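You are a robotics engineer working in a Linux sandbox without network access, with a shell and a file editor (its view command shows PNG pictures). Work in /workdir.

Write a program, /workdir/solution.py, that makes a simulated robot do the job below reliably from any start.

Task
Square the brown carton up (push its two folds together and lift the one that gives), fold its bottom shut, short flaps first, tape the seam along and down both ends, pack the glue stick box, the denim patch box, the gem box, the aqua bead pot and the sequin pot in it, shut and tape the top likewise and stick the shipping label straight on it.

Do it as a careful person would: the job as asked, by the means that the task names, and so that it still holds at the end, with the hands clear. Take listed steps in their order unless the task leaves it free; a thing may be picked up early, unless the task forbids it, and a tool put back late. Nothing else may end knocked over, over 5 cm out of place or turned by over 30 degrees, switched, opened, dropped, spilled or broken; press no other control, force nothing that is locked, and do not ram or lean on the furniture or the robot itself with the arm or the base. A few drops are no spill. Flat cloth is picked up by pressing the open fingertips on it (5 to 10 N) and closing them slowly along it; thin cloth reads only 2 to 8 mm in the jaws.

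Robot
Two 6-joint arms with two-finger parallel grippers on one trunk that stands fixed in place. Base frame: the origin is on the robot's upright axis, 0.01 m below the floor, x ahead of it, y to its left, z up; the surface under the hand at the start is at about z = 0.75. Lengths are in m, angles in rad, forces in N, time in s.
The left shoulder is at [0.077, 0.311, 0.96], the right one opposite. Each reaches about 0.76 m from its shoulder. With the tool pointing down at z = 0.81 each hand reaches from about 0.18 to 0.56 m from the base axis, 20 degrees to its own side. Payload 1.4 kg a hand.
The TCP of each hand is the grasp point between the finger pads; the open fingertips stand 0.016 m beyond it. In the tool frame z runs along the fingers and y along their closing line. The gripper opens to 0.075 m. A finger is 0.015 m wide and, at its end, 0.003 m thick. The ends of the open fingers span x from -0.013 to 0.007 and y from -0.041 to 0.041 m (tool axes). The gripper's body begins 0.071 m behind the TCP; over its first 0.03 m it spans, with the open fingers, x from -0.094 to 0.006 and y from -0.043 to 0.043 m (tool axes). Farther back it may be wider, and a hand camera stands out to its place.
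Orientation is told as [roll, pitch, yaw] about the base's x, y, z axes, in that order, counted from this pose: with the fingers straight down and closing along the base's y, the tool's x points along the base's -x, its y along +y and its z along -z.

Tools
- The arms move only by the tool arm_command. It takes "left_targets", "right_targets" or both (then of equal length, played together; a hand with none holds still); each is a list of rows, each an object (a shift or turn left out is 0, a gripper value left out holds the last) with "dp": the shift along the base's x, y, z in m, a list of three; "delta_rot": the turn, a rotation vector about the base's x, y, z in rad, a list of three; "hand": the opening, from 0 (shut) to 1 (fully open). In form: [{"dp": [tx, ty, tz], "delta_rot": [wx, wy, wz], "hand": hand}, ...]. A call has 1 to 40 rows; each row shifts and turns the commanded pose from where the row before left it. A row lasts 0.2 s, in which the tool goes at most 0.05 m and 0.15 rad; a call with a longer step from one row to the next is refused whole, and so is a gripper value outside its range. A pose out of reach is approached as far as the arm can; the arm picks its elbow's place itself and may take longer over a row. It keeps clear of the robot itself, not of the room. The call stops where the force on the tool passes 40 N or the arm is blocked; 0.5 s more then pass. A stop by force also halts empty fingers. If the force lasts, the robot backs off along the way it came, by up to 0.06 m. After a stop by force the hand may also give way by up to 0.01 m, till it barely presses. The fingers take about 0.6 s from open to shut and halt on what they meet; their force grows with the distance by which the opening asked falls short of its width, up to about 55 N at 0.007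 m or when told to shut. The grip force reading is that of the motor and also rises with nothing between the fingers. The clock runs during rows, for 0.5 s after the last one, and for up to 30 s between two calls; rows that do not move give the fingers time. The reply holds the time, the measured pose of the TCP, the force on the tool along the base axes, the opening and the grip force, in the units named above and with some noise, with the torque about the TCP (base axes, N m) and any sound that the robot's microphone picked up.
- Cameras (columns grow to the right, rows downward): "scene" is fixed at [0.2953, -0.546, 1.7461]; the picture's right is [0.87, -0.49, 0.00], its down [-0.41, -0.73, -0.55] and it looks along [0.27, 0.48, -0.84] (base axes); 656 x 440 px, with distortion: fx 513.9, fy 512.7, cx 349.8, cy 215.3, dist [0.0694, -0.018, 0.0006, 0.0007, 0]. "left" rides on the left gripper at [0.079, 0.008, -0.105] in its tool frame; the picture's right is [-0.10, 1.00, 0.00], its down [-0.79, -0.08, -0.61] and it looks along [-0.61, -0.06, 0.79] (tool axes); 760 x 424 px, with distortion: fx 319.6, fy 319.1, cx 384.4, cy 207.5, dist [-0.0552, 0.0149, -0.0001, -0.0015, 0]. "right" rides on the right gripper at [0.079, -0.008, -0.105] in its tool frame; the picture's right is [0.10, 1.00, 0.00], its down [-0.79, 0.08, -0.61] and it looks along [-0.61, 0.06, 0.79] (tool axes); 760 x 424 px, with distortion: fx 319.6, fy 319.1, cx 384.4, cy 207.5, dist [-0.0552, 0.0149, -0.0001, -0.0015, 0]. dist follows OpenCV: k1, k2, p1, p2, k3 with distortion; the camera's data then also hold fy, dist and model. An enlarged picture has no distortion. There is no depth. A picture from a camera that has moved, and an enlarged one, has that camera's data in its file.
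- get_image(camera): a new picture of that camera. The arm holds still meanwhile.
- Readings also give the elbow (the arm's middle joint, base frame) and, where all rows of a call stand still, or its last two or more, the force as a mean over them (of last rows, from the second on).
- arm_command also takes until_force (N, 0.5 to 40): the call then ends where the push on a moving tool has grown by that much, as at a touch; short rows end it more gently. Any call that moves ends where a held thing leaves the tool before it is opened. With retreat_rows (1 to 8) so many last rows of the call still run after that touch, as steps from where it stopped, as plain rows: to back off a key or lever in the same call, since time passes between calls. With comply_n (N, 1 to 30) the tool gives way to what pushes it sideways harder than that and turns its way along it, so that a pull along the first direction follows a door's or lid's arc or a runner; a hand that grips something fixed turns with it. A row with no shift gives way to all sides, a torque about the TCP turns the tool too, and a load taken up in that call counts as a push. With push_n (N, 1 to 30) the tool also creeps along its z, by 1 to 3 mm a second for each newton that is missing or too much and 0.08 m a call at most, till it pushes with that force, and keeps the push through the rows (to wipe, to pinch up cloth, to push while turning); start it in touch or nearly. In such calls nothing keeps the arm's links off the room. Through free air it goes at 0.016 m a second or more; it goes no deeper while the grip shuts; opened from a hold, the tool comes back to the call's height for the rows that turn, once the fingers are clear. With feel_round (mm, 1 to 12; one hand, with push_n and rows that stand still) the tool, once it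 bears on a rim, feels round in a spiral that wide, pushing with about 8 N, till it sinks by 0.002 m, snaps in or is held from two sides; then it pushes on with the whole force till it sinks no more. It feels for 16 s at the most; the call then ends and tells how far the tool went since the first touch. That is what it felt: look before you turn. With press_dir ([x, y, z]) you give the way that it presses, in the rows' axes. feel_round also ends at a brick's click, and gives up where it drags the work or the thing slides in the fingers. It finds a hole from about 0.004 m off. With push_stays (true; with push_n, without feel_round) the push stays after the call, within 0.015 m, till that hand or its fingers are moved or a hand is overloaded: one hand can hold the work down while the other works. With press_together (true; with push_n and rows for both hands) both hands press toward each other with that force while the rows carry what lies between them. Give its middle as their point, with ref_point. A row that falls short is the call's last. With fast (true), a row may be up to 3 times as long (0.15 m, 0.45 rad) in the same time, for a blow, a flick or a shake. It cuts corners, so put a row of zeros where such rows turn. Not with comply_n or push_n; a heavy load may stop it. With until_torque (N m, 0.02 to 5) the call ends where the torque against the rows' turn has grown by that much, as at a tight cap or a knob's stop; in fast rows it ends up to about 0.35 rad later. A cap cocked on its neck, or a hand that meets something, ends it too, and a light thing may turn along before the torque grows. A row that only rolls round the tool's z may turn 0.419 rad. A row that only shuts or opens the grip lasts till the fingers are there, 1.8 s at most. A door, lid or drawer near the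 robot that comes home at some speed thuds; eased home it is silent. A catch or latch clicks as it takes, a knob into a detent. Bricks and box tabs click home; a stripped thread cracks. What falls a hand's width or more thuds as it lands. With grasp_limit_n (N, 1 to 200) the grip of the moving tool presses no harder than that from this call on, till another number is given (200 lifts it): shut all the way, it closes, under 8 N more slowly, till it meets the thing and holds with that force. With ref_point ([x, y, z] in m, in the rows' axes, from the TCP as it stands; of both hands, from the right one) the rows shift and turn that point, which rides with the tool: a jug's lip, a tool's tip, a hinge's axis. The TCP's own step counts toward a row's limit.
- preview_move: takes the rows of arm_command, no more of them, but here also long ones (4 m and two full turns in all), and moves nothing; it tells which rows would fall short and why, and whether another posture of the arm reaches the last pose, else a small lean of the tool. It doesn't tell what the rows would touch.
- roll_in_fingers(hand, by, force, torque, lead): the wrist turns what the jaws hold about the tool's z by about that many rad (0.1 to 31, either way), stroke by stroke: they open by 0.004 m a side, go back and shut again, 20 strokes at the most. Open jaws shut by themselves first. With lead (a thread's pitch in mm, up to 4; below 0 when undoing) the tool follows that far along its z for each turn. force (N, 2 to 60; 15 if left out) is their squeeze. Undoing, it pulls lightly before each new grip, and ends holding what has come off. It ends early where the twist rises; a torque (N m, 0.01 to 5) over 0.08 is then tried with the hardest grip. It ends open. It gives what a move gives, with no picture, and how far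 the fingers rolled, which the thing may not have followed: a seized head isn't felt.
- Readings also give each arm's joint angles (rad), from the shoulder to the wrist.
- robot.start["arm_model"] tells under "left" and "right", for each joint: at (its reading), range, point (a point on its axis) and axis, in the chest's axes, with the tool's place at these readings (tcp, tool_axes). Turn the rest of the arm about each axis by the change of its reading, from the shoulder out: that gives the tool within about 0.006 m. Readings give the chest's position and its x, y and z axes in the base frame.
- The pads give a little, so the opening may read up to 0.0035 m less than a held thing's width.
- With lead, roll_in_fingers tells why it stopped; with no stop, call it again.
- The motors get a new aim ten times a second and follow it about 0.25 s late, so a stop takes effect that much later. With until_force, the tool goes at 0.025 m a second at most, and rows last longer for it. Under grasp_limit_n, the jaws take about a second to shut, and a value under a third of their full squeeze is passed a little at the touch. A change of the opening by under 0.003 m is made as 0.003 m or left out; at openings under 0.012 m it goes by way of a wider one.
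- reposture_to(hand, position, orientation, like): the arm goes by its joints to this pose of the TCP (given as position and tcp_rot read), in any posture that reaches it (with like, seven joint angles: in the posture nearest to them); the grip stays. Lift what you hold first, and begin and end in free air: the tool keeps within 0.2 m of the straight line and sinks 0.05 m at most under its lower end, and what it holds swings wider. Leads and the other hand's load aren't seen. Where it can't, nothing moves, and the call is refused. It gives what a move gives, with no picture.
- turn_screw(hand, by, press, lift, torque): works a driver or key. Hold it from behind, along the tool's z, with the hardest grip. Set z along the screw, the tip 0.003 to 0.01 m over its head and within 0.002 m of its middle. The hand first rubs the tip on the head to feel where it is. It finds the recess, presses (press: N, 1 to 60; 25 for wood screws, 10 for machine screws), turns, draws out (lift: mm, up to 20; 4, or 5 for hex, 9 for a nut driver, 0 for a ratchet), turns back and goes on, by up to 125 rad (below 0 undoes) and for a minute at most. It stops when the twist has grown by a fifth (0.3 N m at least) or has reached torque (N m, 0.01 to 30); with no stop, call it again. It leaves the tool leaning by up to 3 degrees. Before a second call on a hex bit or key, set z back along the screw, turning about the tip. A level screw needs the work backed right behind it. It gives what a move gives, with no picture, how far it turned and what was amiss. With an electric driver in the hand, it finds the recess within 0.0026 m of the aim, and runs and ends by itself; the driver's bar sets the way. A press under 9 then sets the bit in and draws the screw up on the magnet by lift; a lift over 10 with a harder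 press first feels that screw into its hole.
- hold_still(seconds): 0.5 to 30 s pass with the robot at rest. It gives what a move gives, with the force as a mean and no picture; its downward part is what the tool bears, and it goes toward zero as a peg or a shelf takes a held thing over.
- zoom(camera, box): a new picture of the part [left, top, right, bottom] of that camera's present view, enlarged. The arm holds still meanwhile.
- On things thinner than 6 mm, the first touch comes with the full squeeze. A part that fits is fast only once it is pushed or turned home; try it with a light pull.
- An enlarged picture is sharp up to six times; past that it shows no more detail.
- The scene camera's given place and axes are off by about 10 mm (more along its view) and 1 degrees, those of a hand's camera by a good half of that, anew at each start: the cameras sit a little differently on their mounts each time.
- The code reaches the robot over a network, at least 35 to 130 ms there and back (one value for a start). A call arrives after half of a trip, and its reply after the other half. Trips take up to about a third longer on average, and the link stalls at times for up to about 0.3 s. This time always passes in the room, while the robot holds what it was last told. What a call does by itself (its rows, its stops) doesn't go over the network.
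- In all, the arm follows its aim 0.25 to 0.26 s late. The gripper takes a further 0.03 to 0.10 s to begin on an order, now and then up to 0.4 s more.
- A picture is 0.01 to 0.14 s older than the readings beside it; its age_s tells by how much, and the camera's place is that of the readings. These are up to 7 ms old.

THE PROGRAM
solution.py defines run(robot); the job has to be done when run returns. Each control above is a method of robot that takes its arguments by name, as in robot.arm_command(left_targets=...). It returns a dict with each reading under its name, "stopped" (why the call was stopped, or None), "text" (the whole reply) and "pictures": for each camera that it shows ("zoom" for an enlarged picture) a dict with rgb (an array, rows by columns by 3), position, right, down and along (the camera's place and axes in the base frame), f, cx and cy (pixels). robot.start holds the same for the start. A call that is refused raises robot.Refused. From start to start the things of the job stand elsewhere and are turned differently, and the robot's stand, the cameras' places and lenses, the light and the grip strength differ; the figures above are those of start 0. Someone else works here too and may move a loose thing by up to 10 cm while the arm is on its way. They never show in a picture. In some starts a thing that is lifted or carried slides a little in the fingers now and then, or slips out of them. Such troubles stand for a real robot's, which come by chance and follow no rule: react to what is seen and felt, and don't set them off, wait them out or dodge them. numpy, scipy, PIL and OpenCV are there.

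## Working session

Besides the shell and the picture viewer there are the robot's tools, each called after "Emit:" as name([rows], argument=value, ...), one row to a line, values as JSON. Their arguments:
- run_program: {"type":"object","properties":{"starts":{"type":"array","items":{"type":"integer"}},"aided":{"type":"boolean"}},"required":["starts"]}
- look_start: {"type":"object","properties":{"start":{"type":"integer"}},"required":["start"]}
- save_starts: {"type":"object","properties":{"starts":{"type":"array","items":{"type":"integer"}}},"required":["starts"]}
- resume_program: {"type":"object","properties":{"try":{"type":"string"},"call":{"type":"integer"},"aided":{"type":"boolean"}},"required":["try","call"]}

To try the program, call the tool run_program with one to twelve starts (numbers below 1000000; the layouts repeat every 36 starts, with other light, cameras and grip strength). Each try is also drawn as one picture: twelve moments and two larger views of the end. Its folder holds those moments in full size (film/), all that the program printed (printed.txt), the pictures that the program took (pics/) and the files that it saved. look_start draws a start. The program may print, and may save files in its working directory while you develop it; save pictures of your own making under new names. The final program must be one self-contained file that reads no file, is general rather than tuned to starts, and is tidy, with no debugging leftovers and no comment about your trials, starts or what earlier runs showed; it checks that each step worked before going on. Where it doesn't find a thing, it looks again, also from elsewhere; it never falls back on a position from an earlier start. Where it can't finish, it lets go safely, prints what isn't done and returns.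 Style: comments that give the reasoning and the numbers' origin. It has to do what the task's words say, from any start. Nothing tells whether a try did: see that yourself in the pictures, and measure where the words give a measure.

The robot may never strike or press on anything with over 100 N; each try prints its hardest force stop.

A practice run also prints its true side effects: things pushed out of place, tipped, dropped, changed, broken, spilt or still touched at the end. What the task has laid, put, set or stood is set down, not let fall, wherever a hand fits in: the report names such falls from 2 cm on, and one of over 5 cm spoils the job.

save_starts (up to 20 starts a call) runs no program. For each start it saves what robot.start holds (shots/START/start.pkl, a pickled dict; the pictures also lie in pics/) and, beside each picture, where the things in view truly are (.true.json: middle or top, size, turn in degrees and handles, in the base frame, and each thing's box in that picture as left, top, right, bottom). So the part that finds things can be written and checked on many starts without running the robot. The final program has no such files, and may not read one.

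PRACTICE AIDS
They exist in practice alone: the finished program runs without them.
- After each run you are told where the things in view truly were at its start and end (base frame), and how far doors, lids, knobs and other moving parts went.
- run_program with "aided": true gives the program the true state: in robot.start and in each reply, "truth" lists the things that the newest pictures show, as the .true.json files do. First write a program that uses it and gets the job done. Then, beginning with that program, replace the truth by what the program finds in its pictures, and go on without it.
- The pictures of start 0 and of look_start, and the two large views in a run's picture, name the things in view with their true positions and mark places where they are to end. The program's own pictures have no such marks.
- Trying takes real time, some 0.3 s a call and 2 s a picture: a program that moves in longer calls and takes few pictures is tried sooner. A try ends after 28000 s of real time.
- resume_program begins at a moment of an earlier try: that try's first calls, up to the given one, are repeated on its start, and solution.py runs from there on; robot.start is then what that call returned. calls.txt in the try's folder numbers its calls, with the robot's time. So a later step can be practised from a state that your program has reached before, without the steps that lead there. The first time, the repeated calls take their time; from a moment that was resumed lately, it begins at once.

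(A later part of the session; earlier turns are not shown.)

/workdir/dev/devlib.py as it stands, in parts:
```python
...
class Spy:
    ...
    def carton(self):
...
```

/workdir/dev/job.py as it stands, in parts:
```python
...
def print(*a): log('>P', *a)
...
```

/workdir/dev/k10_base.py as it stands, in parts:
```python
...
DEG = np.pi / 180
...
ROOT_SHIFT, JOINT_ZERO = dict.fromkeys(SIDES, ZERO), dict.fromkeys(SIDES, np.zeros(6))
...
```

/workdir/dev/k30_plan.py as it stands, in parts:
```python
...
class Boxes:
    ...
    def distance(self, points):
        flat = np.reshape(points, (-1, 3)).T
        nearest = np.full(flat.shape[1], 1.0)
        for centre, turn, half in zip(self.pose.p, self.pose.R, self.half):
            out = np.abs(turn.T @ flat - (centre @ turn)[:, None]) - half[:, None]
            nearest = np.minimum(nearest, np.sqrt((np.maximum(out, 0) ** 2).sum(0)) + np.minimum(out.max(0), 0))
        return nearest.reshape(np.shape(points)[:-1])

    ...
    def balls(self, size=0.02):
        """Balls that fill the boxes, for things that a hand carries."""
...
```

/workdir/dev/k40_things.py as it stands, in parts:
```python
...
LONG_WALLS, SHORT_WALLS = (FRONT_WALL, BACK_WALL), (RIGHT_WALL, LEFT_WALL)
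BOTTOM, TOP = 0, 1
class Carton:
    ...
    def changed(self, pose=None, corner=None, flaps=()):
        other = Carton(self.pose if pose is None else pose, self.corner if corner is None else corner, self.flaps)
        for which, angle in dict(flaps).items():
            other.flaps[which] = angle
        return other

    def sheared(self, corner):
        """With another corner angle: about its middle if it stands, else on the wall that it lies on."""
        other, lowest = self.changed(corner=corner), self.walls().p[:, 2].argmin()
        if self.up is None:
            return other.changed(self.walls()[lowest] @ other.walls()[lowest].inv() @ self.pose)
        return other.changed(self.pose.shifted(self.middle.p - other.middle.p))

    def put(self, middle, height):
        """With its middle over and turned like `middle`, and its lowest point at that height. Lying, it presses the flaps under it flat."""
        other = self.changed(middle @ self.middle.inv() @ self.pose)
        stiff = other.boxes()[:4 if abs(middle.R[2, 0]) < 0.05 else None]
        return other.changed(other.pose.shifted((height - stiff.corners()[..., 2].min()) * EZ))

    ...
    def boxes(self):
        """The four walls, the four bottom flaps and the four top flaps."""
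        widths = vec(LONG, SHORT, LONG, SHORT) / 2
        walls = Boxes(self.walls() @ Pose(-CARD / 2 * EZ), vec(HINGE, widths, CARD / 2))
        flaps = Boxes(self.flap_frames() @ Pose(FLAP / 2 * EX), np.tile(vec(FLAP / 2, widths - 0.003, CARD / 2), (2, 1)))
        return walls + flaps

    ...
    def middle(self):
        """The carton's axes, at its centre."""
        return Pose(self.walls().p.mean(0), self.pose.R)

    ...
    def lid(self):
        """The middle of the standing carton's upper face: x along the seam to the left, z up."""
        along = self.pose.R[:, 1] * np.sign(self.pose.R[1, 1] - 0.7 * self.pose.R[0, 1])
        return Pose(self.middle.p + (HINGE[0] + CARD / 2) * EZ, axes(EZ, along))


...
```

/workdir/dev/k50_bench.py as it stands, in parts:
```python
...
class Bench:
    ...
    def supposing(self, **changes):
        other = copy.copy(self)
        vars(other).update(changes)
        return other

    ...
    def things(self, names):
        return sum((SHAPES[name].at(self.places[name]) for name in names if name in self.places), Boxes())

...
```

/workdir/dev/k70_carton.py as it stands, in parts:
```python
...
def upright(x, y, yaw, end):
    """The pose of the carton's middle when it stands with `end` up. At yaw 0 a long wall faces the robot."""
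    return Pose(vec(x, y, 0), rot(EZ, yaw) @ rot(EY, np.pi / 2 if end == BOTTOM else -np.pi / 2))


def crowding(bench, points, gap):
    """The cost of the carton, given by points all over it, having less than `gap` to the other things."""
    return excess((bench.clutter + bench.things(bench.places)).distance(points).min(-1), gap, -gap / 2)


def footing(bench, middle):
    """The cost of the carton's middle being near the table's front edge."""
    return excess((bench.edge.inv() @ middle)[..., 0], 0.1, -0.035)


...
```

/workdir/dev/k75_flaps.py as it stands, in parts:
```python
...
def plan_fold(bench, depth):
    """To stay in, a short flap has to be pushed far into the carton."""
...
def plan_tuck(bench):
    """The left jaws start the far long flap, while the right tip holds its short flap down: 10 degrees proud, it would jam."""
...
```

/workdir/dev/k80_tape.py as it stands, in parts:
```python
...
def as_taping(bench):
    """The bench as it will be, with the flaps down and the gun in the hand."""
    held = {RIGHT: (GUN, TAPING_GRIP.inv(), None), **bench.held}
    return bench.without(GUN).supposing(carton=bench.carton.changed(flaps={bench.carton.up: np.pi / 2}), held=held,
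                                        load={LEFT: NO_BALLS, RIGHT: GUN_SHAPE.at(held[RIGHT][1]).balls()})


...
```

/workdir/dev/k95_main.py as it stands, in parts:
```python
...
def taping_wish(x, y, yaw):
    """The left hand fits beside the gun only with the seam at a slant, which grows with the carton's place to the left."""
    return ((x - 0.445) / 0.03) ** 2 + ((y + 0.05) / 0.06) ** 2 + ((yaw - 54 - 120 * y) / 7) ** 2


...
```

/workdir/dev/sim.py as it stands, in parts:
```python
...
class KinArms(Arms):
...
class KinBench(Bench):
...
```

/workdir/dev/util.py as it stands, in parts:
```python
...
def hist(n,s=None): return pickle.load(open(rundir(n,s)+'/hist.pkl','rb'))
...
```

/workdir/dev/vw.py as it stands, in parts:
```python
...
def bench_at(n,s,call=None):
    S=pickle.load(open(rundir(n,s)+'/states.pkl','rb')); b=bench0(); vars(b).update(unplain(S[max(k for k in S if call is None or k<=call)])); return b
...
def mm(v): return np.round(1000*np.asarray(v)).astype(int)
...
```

```bash
cd /workdir && dev/X 79 1019 7 12 | cut -c1-150 | grep -v "moved\? " | head -110; cat dev/vw.py | head -70
```

```text
> STEP 7 #548 t=1189
> STEP 8 #716 t=1508
> carry the carton 3.1
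> carry the carton 4.6
> carry the carton 4.6
> carry the carton 7.6
> carry the carton 8.5
> STEP 9 #817 t=1740
> carry the carton 3.2
> carry the carton 4.7
> carry the carton 7.7
> carry the carton 8.5
> STEP 10 #962 t=2039
> #985 gun roller [0 1 2] handle err [-1 1 -5]
> STEP 11 #1031 t=2187
> #1046 locate label feeder True [-21 -4 0] 3
>P While sticking the label on: the label can't be made out on its feeder.
> #1083 locate label feeder True [-18 -9 0] -4
>P While sticking the label on: the label can't be made out on its feeder.
> #1120 locate label feeder False [-18 -9 0] -4
> #1123 locate label feeder False [-18 -9 0] -4
> #1126 locate label feeder True [-17 -10 0] -3
>P While sticking the label on: the label can't be made out on its feeder.
> #1163 locate label feeder False [-17 -10 0] -3
> #1166 locate label feeder True [-18 -11 0] -6
>P While sticking the label on: the label can't be made out on its feeder.
> #1203 locate label feeder False [-18 -11 0] -6
> #1206 locate label feeder False [-18 -11 0] -6
> #1209 locate label feeder True [-19 -7 0] 0
>P While sticking the label on: the label can't be made out on its feeder.
> #1246 locate label feeder False [-19 -7 0] 0
> #1249 locate label feeder False [-19 -7 0] 0
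> #1252 locate label feeder True [-18 -7 0] 0
>P While sticking the label on: the label can't be made out on its feeder.
> #1289 locate label feeder False [-18 -7 0] 0
> #1292 locate label feeder True [-18 -11 0] -7
>P While sticking the label on: the label can't be made out on its feeder.
> GAVE UP 11
exec(open('/workdir/dev/off.py').read())
import time
_src=open('/workdir/dev/devlib.py').read()
exec(_src[_src.index('def true_flat'):_src.index('OFFSETS =')]); exec(_src[_src.index('def plain'):_src.index('class DevBench')])
log=print
class TR:
    def __init__(s,truth,table): s.truth=truth; s.seen=set(truth); s.table=table
def bench_at(n,s,call=None):
    S=pickle.load(open(rundir(n,s)+'/states.pkl','rb')); b=bench0(); vars(b).update(unplain(S[max(k for k in S if call is None or k<=call)])); return b
def run_views(n,s,sel=None):
    d=rundir(n,s); L=pickle.load(open(d+'/views.pkl','rb')); H=hist(n,s); b=bench_at(n,s)
    shots=[h for h in H if h['call'] in('get_image','zoom')]
    fs=sorted(glob.glob(d+'/pics/*.png'),key=lambda f:int(os.path.basename(f).split('_')[0]))[-len(shots):]
    F={h['n']:(f,h) for h,f in zip(shots,fs)}; V=[]
    off=H[-1]['offset']; ROOT_SHIFT.update(H[-1].get('root',{}))
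    if int(n)==59:
        E,b.features=pickle.load(open(f'/workdir/dev/cal/cal{s}.pkl','rb')); off={}
        for k,x in zip(SIDES,E): off[k],b.mount_errors[k],ROOT_SHIFT[k]=x[:6],nudge(x[6:12]),x[12:]
    run_views.bench=b
    for e in L:
        if sel and not sel(e): continue
        f,h=F[e['n']]; k=e['side']
        v=View(loadpic(f),k,{m:q+off[m]-h['offset'][m] for m,q in((k,e['q']),(OTHER[k],e['other']))},e['opening'],b.mounts[k]@b.mount_errors[k]); v.e=e; v.file=f; V.append(v)
    return V
def survey_truth(V):
    T={}
    for v in V: T.update(v.e['truth'])
    z=np.mean([T[k]['foot_top_z'][0] for k in ('order board','label feeder') if k in T]+[T['gem box']['centre'][2]-0.021,T['shipping label']['centre'][2]-0.0753,T['brown carton back wall']['centre'][2]-0.0115])
    r=TR(T,z); return z,true_carton(r),{k:true_place(r,k) for k in (GUN,FEEDER,BOARD,*ITEMS)}
def draw(v,boxes,col=(255,0,255),im=None,k=1):
    im=v.rgb.copy() if im is None else im
    for c in v.project(boxes.corners()):
        for i in range(8):
            for j in (1,2,4):
                if not i&j and np.abs(c[[i,i|j]]).max()<5000: cv2.line(im,*[tuple(np.int32(((c[m]+.5)*k-.5)*16)) for m in (i,i|j)],col,1,cv2.LINE_AA,4)
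    return im
def ortho(V,frame,x,y,res,pick='median'):
    P=frame@vec(np.arange(*x,res)[::-1,None],np.arange(*y,res)[None,::-1],0); out=[]
    for v in V:
        px=v.project(P).astype(np.float32); im=cv2.remap(v.rgb,px,None,cv2.INTER_LINEAR).astype(np.float32)
        u,w=px[...,0],px[...,1]; ok=(u>1)&(u<758)&(w>1)&(w<400)&(w<165+1.5*np.abs(u-385))&(unit(v.pose.p-P)@frame.R[:,2]>0.6); im[~ok]=np.nan; out.append(im)
    import warnings; warnings.simplefilter('ignore')
    return np.nan_to_num(np.nanmedian(out,0)).astype(np.uint8)
def colour_views(V,gain=None,z=0.74):
    gain=gain or {k:white_balance([v for v in V if v.side==k][:14],z) for k in SIDES}
    for v in V: name_colours(v,gain[v.side])
    return gain
def draw_parts(v,parts,im=None,k=1,col=(255,0,255)):
    im=cv2.resize(v.rgb,None,fx=k,fy=k) if im is None else im
    for p in outline(v,parts)[3]: cv2.circle(im,tuple(np.int32(((p+.5)*k-.5)*16)),14,col,-1,cv2.LINE_AA,4)
    return im
PAL={HIDDEN:(0,0,0),MIXED:(0,255,255),DARK:(70,70,70),WHITE:(255,255,255),TABLETOP:(120,170,140),GREEN:(0,200,0),BROWN:(160,110,60),ORANGE:(255,130,0),YELLOW:(255,255,0),RED:(255,0,0),PINK:(255,120,200),PURPLE:(140,0,200),BLUE:(0,60,255)}
def painted(v):
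    im=np.zeros_like(v.rgb)
    for k,c in PAL.items(): im[v.colours==k]=c
    return im
def crop(im,px,w=120,h=90,k=2):
    u,t=np.int32(px); u=np.clip(u,w//2,im.shape[1]-w//2); t=np.clip(t,h//2,im.shape[0]-h//2)
    return cv2.resize(im[t-h//2:t+h//2,u-w//2:u+w//2],None,fx=k,fy=k,interpolation=cv2.INTER_NEAREST)
def trace(n,s,a,z):
    "yields call number, true carton (in my frame), true-ish hand poses"
    H=hist(n,s); b=bench_at(n,s,a); c=b.carton.changed(b.carton.pose.shifted(-b.off))
    for h in H:
        if not a<=h['n']<=z or 'left_position' not in h: continue
        JOINT_ZERO.update(h['offset']); ROOT_SHIFT.update(h['root'])
        A=object.__new__(Arms); A.reply=h; A.sent={k:Pose(*v) for k,v in h['sent'].items()}
        T={t['name']:t for t in h.get('truth') or []}
        if sum(k.startswith('brown carton') for k in T)>=4: c=true_carton(TR(T,b.table),c)
        yield h,c.changed(c.pose.shifted(b.off)),{k:A.pose(k) for k in SIDES}
def mm(v): return np.round(1000*np.asarray(v)).astype(int)
```

```bash
cd /workdir && cat dev/k30_plan.py | sed -n 1,223p | cut -c1-200 | grep -n "def \|^class\|^[A-Z_, ]* =" ; grep -n "def excess" -A4 dev/k10_base.py; awk '/^> STEP 8/,/^> STEP 11/' runs/079_start1019/log.txt | grep -E "C \(|^>" | sed -E 's/  +/ /g' | cut -c1-170 | head -60; cat dev/S; cat dev/sim.py
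```

```text
6:TIP = vec(0.001, 0, 0.016)  # middle of the shut fingertips, tool axes
8:FINGER_BALLS = np.array([[1, 1, 12, 4], [0, 2, 0, 6], [-11, 1, -2, 5], [-1, 3, -16, 7], [-24, 2, -16, 6],
11:HAND_BALLS = np.array([[-18, 26, -76, 18], [-18, -26, -76, 18], [-70, 26, -76, 18], [-70, -26, -76, 18],
14:LINK_BALLS = [np.array([[0, 0, 140, 50], [0, 0, 205, 50], [0, 0, 264, 62]]) / 1000,
17:ELBOW_ROOM = np.array([[-58, 0, 33, 64]]) / 1000  # on top of the forearm, where preview_move wants more room than that
18:AT_TIP = 6  # so many of the first balls make up the fingertips
21:class Boxes:
24:    def __init__(self, pose=Pose(np.zeros((0, 3))), half=np.zeros((0, 3))):
29:    def spanning(cls, *ranges):
34:    def __add__(self, other):
38:    def __getitem__(self, index):
41:    def at(self, pose):
44:    def distance(self, points):
52:    def hide(self, eye, points):
58:    def corners(self):
61:    def balls(self, size=0.02):
72:HOPELESS = 40.0  # score of a stroke that is out of reach or would collide
73:NO_BALLS = np.zeros((0, 4))
75:ROBOT_BODY = Boxes.spanning((-0.2, 0.16, -0.42, 0.42, 0.3, 0.85), (-0.2, 0, -0.2, 0.2, 0.85, 1.7),
79:def arm_balls(side, q, opening, load=NO_BALLS, on_forearm=NO_BALLS):
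90:class Arm:
93:    def __init__(self, side, opening, load, efforts, berth):
97:    def true_balls(self, q):
100:    def sent_balls(self, q):
106:    def at(self, pose):
111:def gaps_between(balls, fixed_balls):
117:class Space:
124:    def __init__(self, arm, avoid, work=Boxes(), other=None):
127:    def spare(self, q, firmness=1):
144:    def route(self, start, goal):
179:def best_stroke(spaces, strokes, cost):
212:def tilt(R):
216:def overhang(R, toward, up=EZ):
223:ATTITUDES = down(*grid(np.arange(-165, 181, 15) * DEG, np.arange(-40, 101, 10) * DEG, np.arange(-70, 71, 10) * DEG))
75:def excess(value, limit, scale):
76-    """A cost that is 0 up to the limit and reaches 1 a `scale` beyond it (below it, if that is negative)."""
77-    return np.maximum((value - limit) / scale, 0) ** 3
78-
79-
> STEP 8 #716 t=1508
> carry the carton 3.1
> #733 C (0.415,-0.132,6) up1 c89 90,90,90,90 1,-24,1,-23 | moved d[-5 8 0] r3 c1 f-3@6 | seen d[0 0 0] r0 c-0 f4@6 
> carry the carton 4.6
> #744 C (0.415,-0.131,6) up1 c89 90,90,90,90 1,-24,1,-23 | moved d[0 0 0] r0 c0 f-4@6 | seen d[0 0 0] r1 c-0 f2@6 
> #744 has_moved carton
> carry the carton 4.6
> #760 C (0.418,-0.132,4) up1 c89 90,90,90,90 1,-24,1,-22 | moved d[-2 8 0] r1 c0 f-2@6 | seen d[0 0 0] r0 c-0 f4@6 
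> carry the carton 7.6
> #776 C (0.420,-0.130,4) up1 c89 90,90,90,90 1,-24,1,-21 | moved d[ 0 10 0] r1 c0 f-4@6 | seen d[0 0 0] r0 c-0 f5@6 
> carry the carton 8.5
> #793 C (0.405,-0.138,32) up1 c89 90,90,90,90 1,-24,1,-18 | moved d[-15 2 0] r1 c0 f-5@6 | seen d[-1 -1 0] r1 c-1 f3@6 
> #817 C (0.395,-0.125,32) up1 c89 90,90,90,90 1,79,1,86 | moved d[-9 13 0] r2 c-1 f-6@5 | seen d[0 2 0] r1 c-0 f-2@7 
> STEP 9 #817 t=1740
> carry the carton 3.2
> #833 C (0.415,-0.194,3) up1 c89 90,90,90,90 1,79,1,86 | moved d[-5 -4 0] r0 c0 f2@7 | seen d[-1 0 0] r0 c-0 f1@6 
> carry the carton 4.7
> #849 C (0.413,-0.194,3) up1 c89 90,90,90,90 1,79,1,86 | moved d[-7 -4 0] r0 c0 f-2@6 | seen d[-1 0 0] r0 c-0 f1@6 
> carry the carton 7.7
> #865 C (0.413,-0.193,3) up1 c89 90,90,90,90 1,78,1,86 | moved d[-7 -3 0] r0 c0 f-1@6 | seen d[-1 0 0] r0 c-0 f1@6 
> carry the carton 8.5
> #881 C (0.417,-0.144,32) up1 c89 90,90,90,90 1,78,1,86 | moved d[-3 -4 0] r1 c-0 f-1@6 | seen d[-2 -1 0] r0 c-0 f-2@7 
> #962 C (0.414,-0.143,33) up1 c89 90,90,90,90 53,88,53,88 | moved d[-1 2 0] r2 c1 f10@5 | seen d[-1 1 0] r0 c1 f-10@5 
> STEP 10 #962 t=2039
> #967 has_moved tape gun
> #985 gun roller [0 1 2] handle err [-1 1 -5]
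> #1031 C (0.430,-0.163,38) up1 c89 90,90,90,90 90,90,90,90 | moved d[ 15 -18 0] r4 c-1 f-0@3 | seen d[-2 -1 0] r1 c-1 f0@3 
> STEP 11 #1031 t=2187
#!/bin/bash
# S first,last layouts...   (two processes)
export OMP_NUM_THREADS=1 OPENBLAS_NUM_THREADS=1; r=$1; shift
echo "$@" | tr ' ' '\n' | xargs -P2 -n1 python3 /workdir/dev/sim.py $r 2>&1 | tee /tmp/sim.txt | sort -n -s
# kinematic dry run of the whole job over layouts: sim.py first,last layouts...
exec(open('/workdir/dev/vw.py').read())
import traceback
class KinArms(Arms):
    def __init__(s):
        s.aim=dict(REST); s.width=dict.fromkeys(SIDES,0.); s.push={k:np.zeros(3) for k in SIDES}; s.point={}; s.burden={}; s.t=0; s.worst=9; s.reply={}; s.berth=0.
    def play(s,paths,widths=None,push=None,**o):
        s.width.update(widths or {}); s.push.update({k:np.array(v,float) for k,v in (push or {}).items()})
        for k,p in paths.items(): s.aim[k]=p[len(p)-1]; s.worst=min(s.worst,min(margin(k,x) for x in p))
        s.t+=0.6+0.2*max(map(len,paths.values()))
    def pose(s,k): return s.aim[k]
    def opening(s,k): return max(s.width[k],0.016)
    def force(s,k): return ZERO
class KinBench(Bench):
    def __init__(s): pass
    def wait(s,t): s.arms.t+=t
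    def views(s,*k): s.arms.t+=2*len(k); return []
    def decide(s,what,plans):
        sc=min(p[0] for p in plans)
        if not what.startswith('look') or sc>6: OUT.append(f"{'-'.join(w[:5] for w in what.split() if w not in('the','a','carton'))}:{sc:.1f}"+'!'*int(sc>4))
        return Bench.decide(s,what,plans)
def require(c,t):
    if ('room' in t or 'brought' in t) and not c: raise Failed(t)
def find_carton(b,*a): return []
def has_moved(*a): return False
def find(b,name,near): b.places[name]=b.places[name].shifted(0.09*unit((near-b.places[name].p)*(1,1,0)))
def check_gun_in_hand(b): pass
def fit_place(v,parts,near,*a,**k): return near,1
def fit_outline(v,m,spread,*a,**k): return np.zeros(len(spread)),1
exec(open('/workdir/dev/stubs.py').read())
def kin(s):
    b=KinBench(); vars(b).update(vars(layout(0))); vars(b).update(vars(layout(s))); b.arms=KinArms(); b.held={}; b.gun_home=None; b.packed=set(); b.label_grip=None; b.mount_errors=dict.fromkeys(SIDES,Pose())
    if GUN not in b.places: c=b.carton.pose.p; b.places[GUN]=planar(c[0]+0.04,c[1]-0.41,b.table,0)
    return b
if __name__=='__main__':
  a,z=map(int,sys.argv[1].split(','))
  for s in map(int,sys.argv[2:]):
    b=kin(s); OUT=[]; t=time.time()
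    try:
        for k,(what,step) in list(enumerate(JOB+[TIDYING]))[1:z+1]:
            if k==a: OUT=[]
            step(b); m=b.carton.middle.p
            OUT.append(f'({m[0]:.2f},{m[1]:.2f},{b.carton.lid.yaw/DEG-90:.0f})'*(k in(3,4,7,9))+f'm{b.arms.worst:.2f}!'*int(b.arms.worst<0.02)+'|'); b.arms.worst=9
    except Failed as e: OUT.append(f'FAILED {e}')
    print(s,' '.join(OUT),f'T{b.arms.t:.0f} cpu{time.time()-t:.0f}',flush=True)
```

```bash
cd /workdir && cat dev/k80_tape.py
```

```text
# ----------------------------------------------------------------------------
# The tape gun
# ----------------------------------------------------------------------------
HANDLE_WIDTH, HANDLE_OPENING = 0.022, 0.05
# For taping the hand has to hold the gun the other way round than it can take it from where it lies.
# In that carrying grip the fingers' backs, which slope by 42 degrees, have to clear the roll.
CARRY_GRIPS = stacked([Pose((-0.067 - 0.038 * np.tan(42 * DEG - lean), -0.027, 0.027), down(0, lean)) for lean in np.arange(-20, 21, 5) * DEG])
TAPING_GRIP = Pose((-0.08, -0.027, 0.024), down(np.pi, 0))


def take_gun(bench, grips, *destinations):
    """If it has slipped to beyond easy reach, the hand leans sideways, and the jaws tip the gun square as they shut."""
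    which, lean = grid(range(len(grips)), np.arange(-30, 31, 10) * DEG if destinations else [0])
    grips, cost = grips[which], 20 * length(grips.p - TAPING_GRIP.p)[which] + 3 * (lean != 0) + 10 * lean**2
    leaning = grips.shifted(0.015 * np.abs(lean)[:, None] * EZ) @ Pose(R=rot(EX, lean))

    def plans():
        at = bench.places[GUN] @ leaning
        strokes = stacked([at @ Pose(-0.06 * EZ), at] + [place @ grips for place in destinations], 1)
        # The boxes round low clutter are generous; where the gun lies flat, the table is bare.
        real = [box.half[0, 2] > 0.06 or box.distance(at.p[0]) > 0.05 for box in bench.clutter]
        room = bench.without(GUN).supposing(clutter=bench.clutter[np.flatnonzero(real)])
        score, plan = room.weigh({RIGHT: (strokes, cost)}, {RIGHT: HANDLE_OPENING}, alone=True)
        return [(score, (plan,))]

    plan, = approach(bench, GUN, "take the tape gun", plans, HANDLE_OPENING)
    origin, at = bench.places[GUN], plan[RIGHT][1]
    bench.take(RIGHT, GUN, at, HANDLE_WIDTH, 200)
    bench.note_hold(RIGHT, GUN, grips[(origin @ leaning).gap(at).sum(-1).argmin()].inv(), origin)


def check_gun_in_hand(bench):
    """See how the gun sits. The pads fix it across the handle, but it may slide and swing between them."""
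    bench.check_hold(RIGHT)
    (_, pose, origin), (parts, inside, outside, _) = bench.held[RIGHT], LOOKS[GUN]
    views, hand = bench.views(RIGHT), bench.arms.pose(RIGHT)
    x, quality = fit_outline(views, lambda x: hand @ nudge(x) @ pose @ parts[:1], (0.008, 0.002, 0.006, 0.01, 0.06, 0.01), inside, outside,
                             reaches=(40, 30, 20, 10, 5, 5))
    require(quality > GOOD_FIT, "the tape gun has slid in the fingers")
    bench.note_hold(RIGHT, GUN, nudge(x) @ pose, origin)


def park_gun(bench):
    """Lay the gun crosswise at the right, out of the way and where the hand can take it either way round."""
    x, y, yaw = grid(np.arange(0.3, 0.53, 0.02), np.arange(-0.6, -0.35, 0.02), np.arange(-180, 180, 10) * DEG)
    places = planar(x, y, bench.table, yaw) @ Pose(-TAPING_GRIP.p * (1, 1, 0))
    points, others = places[:, None] @ GUN_SHAPE.balls()[:, :3], bench.without(GUN)
    cost = (((x - 0.39) / 0.1) ** 2 + excess(points[..., 1].max(-1), -0.45, 0.08) + crowding(others, points, 0.06)
            + excess(bench.carton.boxes().distance(points).min(-1), 0.1, -0.04) + footing(bench, places @ GUN_CENTRE + 0.03 * EX))
    grips = stacked([TAPING_GRIP, *CARRY_GRIPS[4::4]])
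    plan = others.choose("park the tape gun", {RIGHT: (places[:, None] @ grips, cost)}, {RIGHT: HANDLE_OPENING})
    place = plan[RIGHT][0] @ TAPING_GRIP.inv()
    take_gun(bench, CARRY_GRIPS, place)
    if bench.gun_home is None:
        bench.gun_home = bench.held[RIGHT][2]
    bench.set_down(RIGHT, place)


def return_gun(bench):
    home = bench.gun_home
    take_gun(bench, CARRY_GRIPS, home)
    bench.set_down(RIGHT, home)
    has_moved(bench, GUN, [RIGHT])
    require((home.gap(bench.places[GUN]) < (0.02, 0.15)).all(), "the tape gun is not back in its place")


def gun_on_lid(x, z, lean):
    """Pressed on, the soft arm lets the roller drift outward by about 0.0035, so it is aimed inward by that much."""
    return Pose(vec(x, 0.0035, z), rot(-EY, lean) @ axes(EY, -EZ)) @ Pose(-ROLLER)


# The roller's way in the lid's frame: x, z, lean of the gun in degrees, and push along x and z.
END = LONG / 2 + CARD + ROLLER_RADIUS
ROLL_FORCE = 5.0
UP_FIRST_END = {lean: [(-END - 0.03, -0.037, lean, 0, 0), (-END - 0.004, -0.039, lean, 0, 0), (-END, -0.041, lean, ROLL_FORCE, 0),
                       (-END, -0.008, lean, ROLL_FORCE, 0)] for lean in (40, 28, 16)}  # more upright, the roll clears a low thing
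OVER_THE_EDGE = [(-END, -0.008, 32, 0, 0), (-END + 0.002, 0.016, 25, 0, 0)]
FIRST_HALF = [(-0.105, 0.016, 10, 0, 0), (-0.104, 0.0125, 10, 0, -ROLL_FORCE), (-0.015, 0.0125, 10, 0, -ROLL_FORCE)]
SECOND_HALF = [(0.05, 0.0125, 10, 0, -ROLL_FORCE), (0.118, 0.0125, 0, 0, -ROLL_FORCE), (0.118, 0.0125, 0, 0, 0)]
ROUND_THE_EDGE = [(END + 0.006, 0.016, -30, 0, 0), (END + 0.007, 0.0, -43, 0, 0), (END + 0.008, -0.012, -47, 0, 0)]
DOWN_LAST_END = [(END, -0.012, -47, 0, 0), (END, -0.012, -47, -ROLL_FORCE, 0), (END, -0.048, -47, -ROLL_FORCE, 0)]
TEAR_OFF = [(END + 0.03, -0.048, -45, 0, 0), (END + 0.03, 0.06, -12, 0, 0)]
BACK_OVER = [(0.0, 0.06, 15, 0, 0)]
# Meanwhile the left hand pins the carton with so many newtons. Any harder, and its sharp tip may lodge in the card.
PINNED = (ROUND_THE_EDGE, 8.0), (DOWN_LAST_END, 14.0), (TEAR_OFF, 8.0)


def gun_stroke(bench, way):
    x, z, lean = np.transpose(way)[:3]
    return bench.carton.lid @ gun_on_lid(x, z, lean * DEG) @ bench.held[RIGHT][1].inv()


def gun_pushes(bench, way):
    along, up = np.transpose(way)[3:]
    return apply(bench.carton.lid.R, vec(along, 0, up))


def roller_miss(bench):
    """How far the roller is from where it is wanted, in the lid's axes."""
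    arms = bench.arms
    return (arms.pose(RIGHT) @ arms.point[RIGHT] - arms.aim[RIGHT] @ arms.point[RIGHT]) @ bench.carton.lid.R


def roll_tape(bench, way):
    """Lead the roller along a way. Returns the number of rips heard; the tape gives one for about each 0.025 that is laid."""
    heard = ""
    for pose, push in zip(gun_stroke(bench, way), gun_pushes(bench, way)):
        bench.arms.move({RIGHT: pose}, speed=0.025 if push.any() else 0.05, push={RIGHT: push})
        heard += bench.arms.reply.get("heard") or ""
        bench.check_hold(RIGHT)
        require(push[2] > -1 or length(roller_miss(bench)) < 0.022, "the roller has left the seam")
    return heard.count("rip")


def correct_ends(bench, by):
    bench.carton = bench.carton.changed(bench.carton.pose.shifted(by * bench.carton.lid.R[:, 0]))


def plan_beside_gun(bench, way, forces, holds, cost, opening):
    """The best of the left hand's `holds` on the lid (poses of its fingertips) to press with `forces` while the gun goes its `way`."""
    way, forces = way[:1] + way, np.r_[0, np.broadcast_to(forces, len(way))][:, None]
    strokes = bench.carton.lid @ holds[:, None].shifted(0.05 * (forces == 0) * EZ) @ Pose(-TIP)
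    return bench.weigh({RIGHT: (gun_stroke(bench, way)[None], 0), LEFT: (strokes, cost)}, {LEFT: opening, RIGHT: HANDLE_WIDTH},
                       pushes={LEFT: -forces * EZ, RIGHT: gun_pushes(bench, way)})


def plan_straddle(bench):
    lean, twist, face = grid(np.arange(0, 60, 5) * DEG, np.arange(-20, 21, 10) * DEG, (0, np.pi))
    holds = Pose((0.06, 0, 0), rot(EZ, twist) @ rot(EY, lean) @ rot(EZ, face) @ TOOL_DOWN)
    return plan_beside_gun(bench, FIRST_HALF, HOLD_FORCE, holds, (lean - 0.5) ** 2 + twist**2, FULL_OPENING)


def plan_pin(bench):
    """A fingertip pins the carton to the table; near a corner it would only be a pivot."""
    x, attitude = grid((0.0, 0.025, 0.05, 0.08), range(len(ATTITUDES)))
    holds = Pose(vec(x, -0.066, 0), ATTITUDES[attitude])
    way, forces = zip((SECOND_HALF[-1], PINNED[0][1]), *[(point, force) for part, force in PINNED for point in part])
    return plan_beside_gun(bench, way, forces, holds, 0.5 * tilt(holds.R) ** 2 + (x / 0.08) ** 2, 0)


def as_taping(bench):
    """The bench as it will be, with the flaps down and the gun in the hand."""
    held = {RIGHT: (GUN, TAPING_GRIP.inv(), None), **bench.held}
    return bench.without(GUN).supposing(carton=bench.carton.changed(flaps={bench.carton.up: np.pi / 2}), held=held,
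                                        load={LEFT: NO_BALLS, RIGHT: GUN_SHAPE.at(held[RIGHT][1]).balls()})


def plan_first_end(bench):
    return min((bench.weigh({RIGHT: (gun_stroke(bench, way)[None], (40 - lean) / 30)}, {RIGHT: HANDLE_WIDTH}, alone=True)[0], way)
               for lean, way in UP_FIRST_END.items())


def rate_taping(bench):
    return sum(plan(as_taping(bench))[0] for plan in (plan_first_end, plan_straddle, plan_pin))


def tape_seam(bench):
    """Up the right end, along the seam and down the left end, while the left hand holds the flaps down and steadies the carton."""
    arms = bench.arms
    if margin(RIGHT, bench.places[GUN] @ TAPING_GRIP @ Pose(vec(0, 0, (0, -0.06)))).min() < 0.1:
        park_gun(bench)
    take_gun(bench, TAPING_GRIP[None])

    def plans():
        scores, (way, hold, pin) = zip(*[plan(as_taping(bench)) for plan in (plan_first_end, plan_straddle, plan_pin)])
        return [(sum(scores), ({RIGHT: gun_stroke(bench, way), LEFT: hold[LEFT].shifted(0.02 * EZ)}, way, hold[LEFT], pin[LEFT]))]

    _, up_first_end, hold, pin = approach(bench, CARTON, "tape the seam", plans, {LEFT: FULL_OPENING})
    check_gun_in_hand(bench)
    arms.move({LEFT: hold[1]}, speed=0.05, push={LEFT: -HOLD_FORCE * EZ})
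    ajar, bench.carton = bench.carton, as_taping(bench).carton
    rips = [roll_tape(bench, up_first_end[:-1])]
    low_miss = roller_miss(bench)[0]
    rips[0] += roll_tape(bench, up_first_end[-1:])
    # Pressed on the end, the roller tells better than the pictures where that is, unless it has rolled over the edge.
    correct_ends(bench, np.clip(min(roller_miss(bench)[0], low_miss + 0.003), -0.012, 0.012))
    rips.append(roll_tape(bench, OVER_THE_EDGE + FIRST_HALF))
    arms.press({LEFT: ZERO})
    arms.move({LEFT: hold[0]})
    bench.rest(LEFT)
    rips.append(roll_tape(bench, SECOND_HALF))
    score, plan = plan_pin(bench)  # anew, with the gun's seat and the carton's end known better
    pin = plan[LEFT] if score < HOPELESS else pin
    bench.travel({LEFT: pin[0]}, {LEFT: 0})
    arms.move({LEFT: pin[1]}, speed=0.05)
    rips.append(0)
    for part, force in PINNED:
        arms.press({LEFT: -force * EZ}, rows=4)
        rips[-1] += roll_tape(bench, part)
        if part is ROUND_THE_EDGE and roller_miss(bench)[2] > 0.012:  # it hangs on the edge of a carton that it has dragged along
            correct_ends(bench, 0.008)
            rips[-1] += roll_tape(bench, part)
    arms.press({LEFT: ZERO})
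    arms.move({LEFT: pin[0]})
    bench.rest(LEFT)
    roll_tape(bench, BACK_OVER)
    bench.set_down(RIGHT, bench.held[RIGHT][2])
    views = find_carton(bench, ajar)
    require(min(rips) >= 2, "the tape was not heard to run all the way")  # neither camera gets round to the far end
    require(tape_shows(views, bench.carton), "the tape does not hold the seam shut")
```

```bash
cd /workdir && cat dev/k75_flaps.py | sed -n 1,149p; cat > /tmp/t1.py <<'E'
exec(open('/workdir/dev/vw.py').read())
n,s,c=79,1019,int(sys.argv[1])
H=hist(n,s); JOINT_ZERO.update(H[-1]['offset']); ROOT_SHIFT.update(H[-1]['root'])
b=bench_at(n,s,c)
print({k:(mm(v.p),round(v.yaw/DEG)) for k,v in b.places.items()}, mm(b.carton.middle.p), b.carton.lid.yaw/DEG-90, mm(b.edge.p))
print(np.round(b.carton.flaps/DEG))
def parts(b):
    folded = b.supposing(carton=b.carton.sheared(np.pi / 2).changed(flaps={(b.carton.up, SHORT_WALLS): 85 * DEG}))
    return np.round([plan_fold(b,125*DEG)[0]]+[p(as_taping(folded))[0] for p in (plan_first_end, plan_straddle, plan_pin)]+[plan_tuck(folded)[0]],1)
for x,y,yaw in [(0.42,-0.14,3),(0.415,-0.132,6),(0.42,-0.14,33),(0.42,-0.19,3),(0.413,-0.194,3),(0.44,-0.05,48),(0.42,-0.05,48),(0.42,-0.1,43),(0.4,-0.1,43),(0.44,0,53),(0.44,0.04,58),(0.42,0.0,53),(0.4,-0.06,48)]:
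    t=b.supposing(carton=b.carton.put(upright(x,y,yaw*DEG,TOP),b.table))
    pts=t.carton.boxes().balls(0.03)[:,:3]
    print(x,y,yaw,parts(t),'wish',round(taping_wish(x,y,yaw),1),'crowd',round(float(crowding(b,pts,0.035)),1),{k:mm(b.things([k]).distance(pts).min()) for k in b.places},mm(b.clutter.distance(pts).min()),round(float(footing(b,t.carton.middle.p)),1))
E
python3 /tmp/t1.py 817
```

```text
# ----------------------------------------------------------------------------
# Folding the flaps
# ----------------------------------------------------------------------------
# Angles in degrees through which the jaws lead a flap. It stays at about the last.
OUTWARD, INWARD, APART = (-18, -36, -54, -26), (17, 34, 50, 30), (-4, -14, -24, -8)
HOLD_FORCE = 12.0  # keeps the long flaps down


def plan_bend(bench, walls, angles):
    """`walls` gives, for one hand or both, the wall whose upper flap it bends."""
    carton, end = bench.carton, bench.carton.up
    states = [carton] * 2 + [carton.changed(flaps={(end, tuple(walls.values())): angle * DEG}) for angle in (*angles, angles[-1])]
    if angles[0] > 0:  # the flap's edges then square the carton
        states[3:] = [state.sheared(np.clip(state.corner, 86 * DEG, 94 * DEG)) for state in states[3:]]
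    grips, cost = flap_grips(LONG if FRONT_WALL in walls.values() else SHORT)
    off = vec(np.r_[0.045, np.zeros(len(states) - 2), 0.045], 0, 0)
    options = {side: (stacked([state.flap_frames()[end, wall] for state in states]) @ grips[:, None].shifted(off), cost) for side, wall in walls.items()}
    score, plan = bench.weigh(options, dict.fromkeys(walls, FLAP_OPENING), [state.boxes() for state in states], alone=True)
    return score, (plan, states[-1])


def bend_flaps(bench, choices, angles):
    """Bend flaps in the jaws, which neither shoves nor shears the carton."""
    arms = bench.arms
    plan, bent = approach(bench, CARTON, "bend a flap", lambda: [plan_bend(bench, walls, angles) for walls in choices], FLAP_OPENING)
    grip_flaps(bench, plan)
    bench.carton = bent
    # The crease's moment would lift that end of the carton with about 1 N.
    arms.move(step_of(plan, 2), speed=0.04, push=dict.fromkeys(plan, -3 * (angles[0] > 0) * EZ))
    arms.move({side: stroke[3:-2] for side, stroke in plan.items()}, speed=0.04)
    arms.move(step_of(plan, -2), speed=0.04, push=dict.fromkeys(plan, ZERO))
    arms.jaws(dict.fromkeys(plan, FLAP_OPENING))
    arms.move(step_of(plan, -1), speed=0.1)
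    find_carton(bench)


def flap_pushes(frames):
    """Ways for shut fingertips to follow a flap's outer face through its `frames`, and their costs."""
    follow = frames[-1].turn_to(frames) * vec(0, 0.3)[:, None, None, None]
    turned = (rot(follow) @ ATTITUDES[:, None]).reshape(-1, len(frames), 3, 3)
    strokes = Pose(frames @ (0.064, 0, -CARD / 2), turned) @ Pose(-TIP)
    facing = dot(turned[..., 2], frames.R[..., 2])
    return strokes, 1 - facing.mean(-1) + excess(facing[:, -1], 0.5, -0.15)  # fingers that lie along it would end on the rim


def plan_fold(bench, depth):
    """To stay in, a short flap has to be pushed far into the carton."""
    carton, end = bench.carton.sheared(np.pi / 2), bench.carton.up
    angles = np.linspace(carton.flaps[end, SHORT_WALLS], depth, 7)
    states = [carton.changed(flaps={(end, SHORT_WALLS): pair}) for pair in (angles[0] - 22 * DEG, *angles)]
    frames = {side: stacked([state.flap_frames()[end, wall] for state in states]) for side, wall in carton.left_to_right(SHORT_WALLS).items()}
    boxes = [state.boxes() for state in states[1:2] + states[1:]]
    pushes = {side: vec(0, 0, 2, 3, 4, 4.5, 5, 6)[:, None] * frames[side].R[..., 2] for side in SIDES}  # the crease yields at 4.8 N
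    score, plan = bench.weigh({side: flap_pushes(frames[side]) for side in SIDES}, dict.fromkeys(SIDES, 0), boxes, pushes=pushes)
    return score, (plan, pushes, carton.changed(flaps={(end, SHORT_WALLS): 85 * DEG}))


def fold_pair(bench, depth):
    """Fold both short flaps at once, so that the two pushes cancel and the carton stays where it is."""
    arms = bench.arms
    plan, pushes, folded = approach(bench, CARTON, "fold the short flaps", lambda: [plan_fold(bench, depth)], 0)
    before = bench.carton
    for k in range(1, len(plan[LEFT])):
        arms.move(step_of(plan, k), speed=0.06, push=step_of(pushes, k))
        if k > 1 and sum((arms.aim[side].p - arms.pose(side).p) @ unit(pushes[side][k]) for side in SIDES) > 0.035:
            break  # a long flap is in their way
    else:
        bench.carton = folded
        bench.wait(30)
    arms.move({side: plan[side][k:0:-1] for side in SIDES}, speed=0.1, push=dict.fromkeys(SIDES, ZERO))
    find_carton(bench, before)


def near_and_far(carton):
    return sorted(LONG_WALLS, key=lambda wall: -carton.walls().p[wall] @ carton.lid.R[:, 1])


def shutting(carton, wall, side, count, bracing):
    """The carton's states as a hand shuts a long flap and presses it down, that hand's ways, and both hands' pushes.

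    The other hand has hold of the carton, bears down on it with the force `bracing` and pushes back.
    """
    angles = np.linspace(carton.flaps[carton.up, wall], 89 * DEG, count)
    states = [carton.changed(flaps={(carton.up, wall): angle}) for angle in np.r_[angles[0] - 25 * DEG, angles, angles[-1]]]
    frames = stacked([state.flap_frames()[carton.up, wall] for state in states])
    push = np.r_[0, 0, 4, [7.5] * (count - 2), HOLD_FORCE][:, None] * frames.R[..., 2]  # the crease yields at 7.5 N
    return states[1:2] + states[1:], flap_pushes(frames), {side: push, OTHER[side]: push * (-0.9, -0.9, 0) - bracing * EZ}


def plan_tuck(bench):
    """The left jaws start the far long flap, while the right tip holds its short flap down: 10 degrees proud, it would jam."""
    end, (near, wall), short = bench.carton.up, near_and_far(bench.carton), bench.carton.left_to_right(SHORT_WALLS)[RIGHT]
    carton = bench.carton.changed(flaps={(end, short): 95 * DEG})
    states = [carton] * 2 + [carton.changed(flaps={(end, wall): max(angle * DEG, carton.flaps[end, wall])}) for angle in (18, 36)]
    grips, cost = flap_grips(LONG)
    folds = stacked([state.flap_frames()[end, wall] for state in states]) @ grips[:, None].shifted(np.outer((0.045, 0, 0, 0), EX))
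    # The grip has to leave the right hand room for shutting the near flap next.
    later, (ways, costs), pushes = shutting(states[-1], near, RIGHT, 4, 3)
    score, plan = bench.weigh({LEFT: (folds[:, np.r_[0:4, [3] * 6]], cost), RIGHT: (ways[:, np.r_[[0] * 4, 0:6]], costs)}, {LEFT: 0.02, RIGHT: 0},
                              [state.boxes() for state in states + later], pushes={side: np.pad(push, ((4, 0), (0, 0))) for side, push in pushes.items()})
    across, attitude = grid((-0.04, -0.025, 0.025, 0.04), range(len(ATTITUDES)))
    tips = carton.flap_frames()[end, short] @ vec(0.052, across[:, None], -CARD / 2)
    # The tip comes and goes more steeply than it points, to pass well inside the long flaps' rims.
    way_in = apply(carton.lid.R, ATTITUDES[attitude, None, :, 2] @ carton.lid.R * (1, 0.5, 1))
    holds = Pose(tips - vec(0.11, 0, 0, 0, 0.055, 0.11)[:, None] * way_in, ATTITUDES[attitude, None]) @ Pose(-TIP)
    order = np.r_[0:4, 3, 3]
    more, plan = bench.weigh({LEFT: (plan[LEFT][None, order], 0), RIGHT: (holds, 0.3 * tilt(ATTITUDES[attitude]) ** 2)},
                             {LEFT: 0.02, RIGHT: 0}, [states[k].boxes() for k in order])
    return max(score, more), (plan, states[-1])


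def shut_flap(bench, wall, side):
    """Push a long flap shut and keep it pressed down."""
    arms = bench.arms
    states, ways, pushes = shutting(bench.carton, wall, side, 13, -arms.push[OTHER[side]][2])
    plan = bench.choose("shut a long flap", {side: ways}, {side: 0}, [state.boxes() for state in states], pushes=pushes)
    bench.travel(step_of(plan, 0), {side: 0})
    for k in range(1, len(states) - 1):
        arms.move(step_of(plan, k), speed=0.05, push=step_of(pushes, k))
        # A tip that trails slides toward the crease, where it needs ever more force.
        if k < len(states) - 3:
            arms.settle(side, tolerance=0.004, tries=2)
        require(length(arms.pose(side).p - arms.aim[side].p) < 0.018, "the fingertip slid off its place on a long flap")
    arms.press({side: -HOLD_FORCE * EZ})
    bench.carton = states[-1]


def fold_long_flaps(bench):
    arms, end = bench.arms, bench.carton.up
    plan, tucked = approach(bench, CARTON, "fold a long flap", lambda: [plan_tuck(bench)], {LEFT: FLAP_OPENING, RIGHT: 0})
    before, (near, far) = bench.carton, near_and_far(bench.carton)
    arms.move({RIGHT: plan[RIGHT][1]}, speed=0.05, push={RIGHT: -1.5 * EZ})
    grip_flaps(bench, {LEFT: plan[LEFT]})
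    arms.move({LEFT: plan[LEFT][2:4]}, speed=0.04, push={LEFT: -3 * EZ})
    arms.move({RIGHT: plan[RIGHT][-1]}, speed=0.1, push={RIGHT: ZERO})
    bench.carton = tucked
    shut_flap(bench, near, RIGHT)
    arms.move({LEFT: plan[LEFT][2]}, speed=0.05, push={LEFT: ZERO})
    arms.jaws({LEFT: FLAP_OPENING})
    bench.carton = bench.carton.changed(flaps={(end, far): max(16 * DEG, before.flaps[end, far])})
    arms.move({LEFT: plan[LEFT][2].shifted(0.05 * bench.carton.flap_frames().R[end, far, :, 0])}, speed=0.1)
    shut_flap(bench, far, LEFT)
    bench.wait(20)
    bench.carton = before.changed(flaps={(end, LONG_WALLS): 53 * DEG})
    arms.move({side: arms.aim[side].shifted(0.065 * EZ - 0.03 * before.walls().R[wall, :, 2])
               for side, wall in zip(SIDES, (far, near))}, speed=0.06, push=dict.fromkeys(SIDES, ZERO))
    find_carton(bench, before)
{'label feeder': (array([ 631, -197,  730]), 5), 'board': (array([336, 362, 731]), -174), 'tape gun': (array([ 420, -489,  731]), 40)} [ 395 -123  783] 31.707768684076967 [175   0 731]
[[90. 90. 90. 90.]
 [ 1. 78.  2. 84.]]Traceback (most recent call last):
  File "/tmp/t1.py", line 13, in <module>
    print(x,y,yaw,parts(t),'wish',round(taping_wish(x,y,yaw),1),'crowd',round(float(crowding(b,pts,0.035)),1),{k:mm(b.things([k]).distance(pts).min()) for k in b.places},mm(b.clutter.distance(pts).min()),round(float(footing(b,t.carton.middle.p)),1))
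                  ~~~~~^^^
  File "/tmp/t1.py", line 9, in parts
    return np.round([plan_fold(b,125*DEG)[0]]+[p(as_taping(folded))[0] for p in (plan_first_end, plan_straddle, plan_pin)]+[plan_tuck(folded)[0]],1)
                     ~~~~~~~~~^^^^^^^^^^^
  File "/workdir/dev/k75_flaps.py", line 56, in plan_fold
    score, plan = bench.weigh({side: flap_pushes(frames[side]) for side in SIDES}, dict.fromkeys(SIDES, 0), boxes, pushes=pushes)
                  ~~~~~~~~~~~^^^^^^^^^^^^^^^^^^^^^^^^^^^^^^^^^^^^^^^^^^^^^^^^^^^^^^^^^^^^^^^^^^^^^^^^^^^^^^^^^^^^^^^^^^^^^^^^^^^^
  File "/workdir/dev/k50_bench.py", line 94, in weigh
    openings, pushes = {**self.arms.width, **openings}, {**self.arms.push, **dict(pushes)}
                                                           ^^^^^^^^^^^^^^
AttributeError: 'FakeArms' object has no attribute 'push'
```

```bash
cd /workdir && cat >> dev/vw.py <<'E'
def kin_at(n,s,c):
    "a bench for kinematic dry runs in the state of a try"
    H=hist(n,s); JOINT_ZERO.update(H[-1]['offset']); ROOT_SHIFT.update(H[-1]['root'])
    b=KinBench(); vars(b).update(vars(bench_at(n,s,c))); b.arms=KinArms(); return b
E
sed -i "1s#.*#__name__='x'; exec(open('/workdir/dev/sim.py').read()); OUT=[]#; /^H=hist/d; s/b=bench_at/b=kin_at/" /tmp/t1.py; python3 /tmp/t1.py 817
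```

```text
{'label feeder': (array([ 631, -197,  730]), 5), 'board': (array([336, 362, 731]), -174), 'tape gun': (array([ 420, -489,  731]), 40)} [ 395 -123  783] 31.707768684076967 [175   0 731]
[[90. 90. 90. 90.]
 [ 1. 78.  2. 84.]]
0.42 -0.14 3 [ 1.   1.   0.  40.   0.6] wish 26.8 crowd 0.0 {'label feeder': np.int64(40), 'board': np.int64(288), 'tape gun': np.int64(159)} 185 0.0
0.415 -0.132 6 [ 1.1  0.9  0.  40.   0.7] wish 24.0 crowd 0.0 {'label feeder': np.int64(41), 'board': np.int64(281), 'tape gun': np.int64(166)} 194 0.0
0.42 -0.14 33 [1.2 0.  0.  1.  0.5] wish 3.3 crowd 1.4 {'label feeder': np.int64(15), 'board': np.int64(267), 'tape gun': np.int64(135)} 155 0.0
0.42 -0.19 3 [ 0.5  0.8  7.7 40.   0.9] wish 22.4 crowd 0.0 {'label feeder': np.int64(42), 'board': np.int64(338), 'tape gun': np.int64(110)} 173 0.0
0.413 -0.194 3 [ 0.5  0.8 34.  40.   0.8] wish 22.6 crowd 0.0 {'label feeder': np.int64(49), 'board': np.int64(341), 'tape gun': np.int64(107)} 173 0.0
0.44 -0.05 48 [ 4.2 40.   0.   3.   0.3] wish 0.0 crowd 0.0 {'label feeder': np.int64(37), 'board': np.int64(181), 'tape gun': np.int64(232)} 112 0.0
0.42 -0.05 48 [ 4.2 34.7  0.  40.   0.3] wish 0.7 crowd 0.0 {'label feeder': np.int64(50), 'board': np.int64(179), 'tape gun': np.int64(232)} 132 0.0
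0.42 -0.1 43 [ 3.9 24.   0.  17.7  0.4] wish 1.4 crowd 2.5 {'label feeder': np.int64(11), 'board': np.int64(227), 'tape gun': np.int64(179)} 135 0.0
0.4 -0.1 43 [ 3.7  7.2  0.  40.   0.4] wish 3.0 crowd 0.1 {'label feeder': np.int64(27), 'board': np.int64(225), 'tape gun': np.int64(178)} 155 0.0
0.44 0 53 [2.8 9.3 0.  7.8 0.5] wish 0.7 crowd 0.0 {'label feeder': np.int64(62), 'board': np.int64(133), 'tape gun': np.int64(283)} 101 0.0
0.44 0.04 58 [ 6.1  8.   0.  12.4  1.4] wish 2.3 crowd 0.0 {'label feeder': np.int64(81), 'board': np.int64(96), 'tape gun': np.int64(326)} 100 0.0
0.42 0.0 53 [ 2.8  8.3  0.  40.   0.5] wish 1.4 crowd 0.0 {'label feeder': np.int64(80), 'board': np.int64(131), 'tape gun': np.int64(285)} 121 0.0
0.4 -0.06 48 [ 4.2 16.9  0.  40.   0.6] wish 2.3 crowd 0.0 {'label feeder': np.int64(59), 'board': np.int64(186), 'tape gun': np.int64(220)} 152 0.0
```

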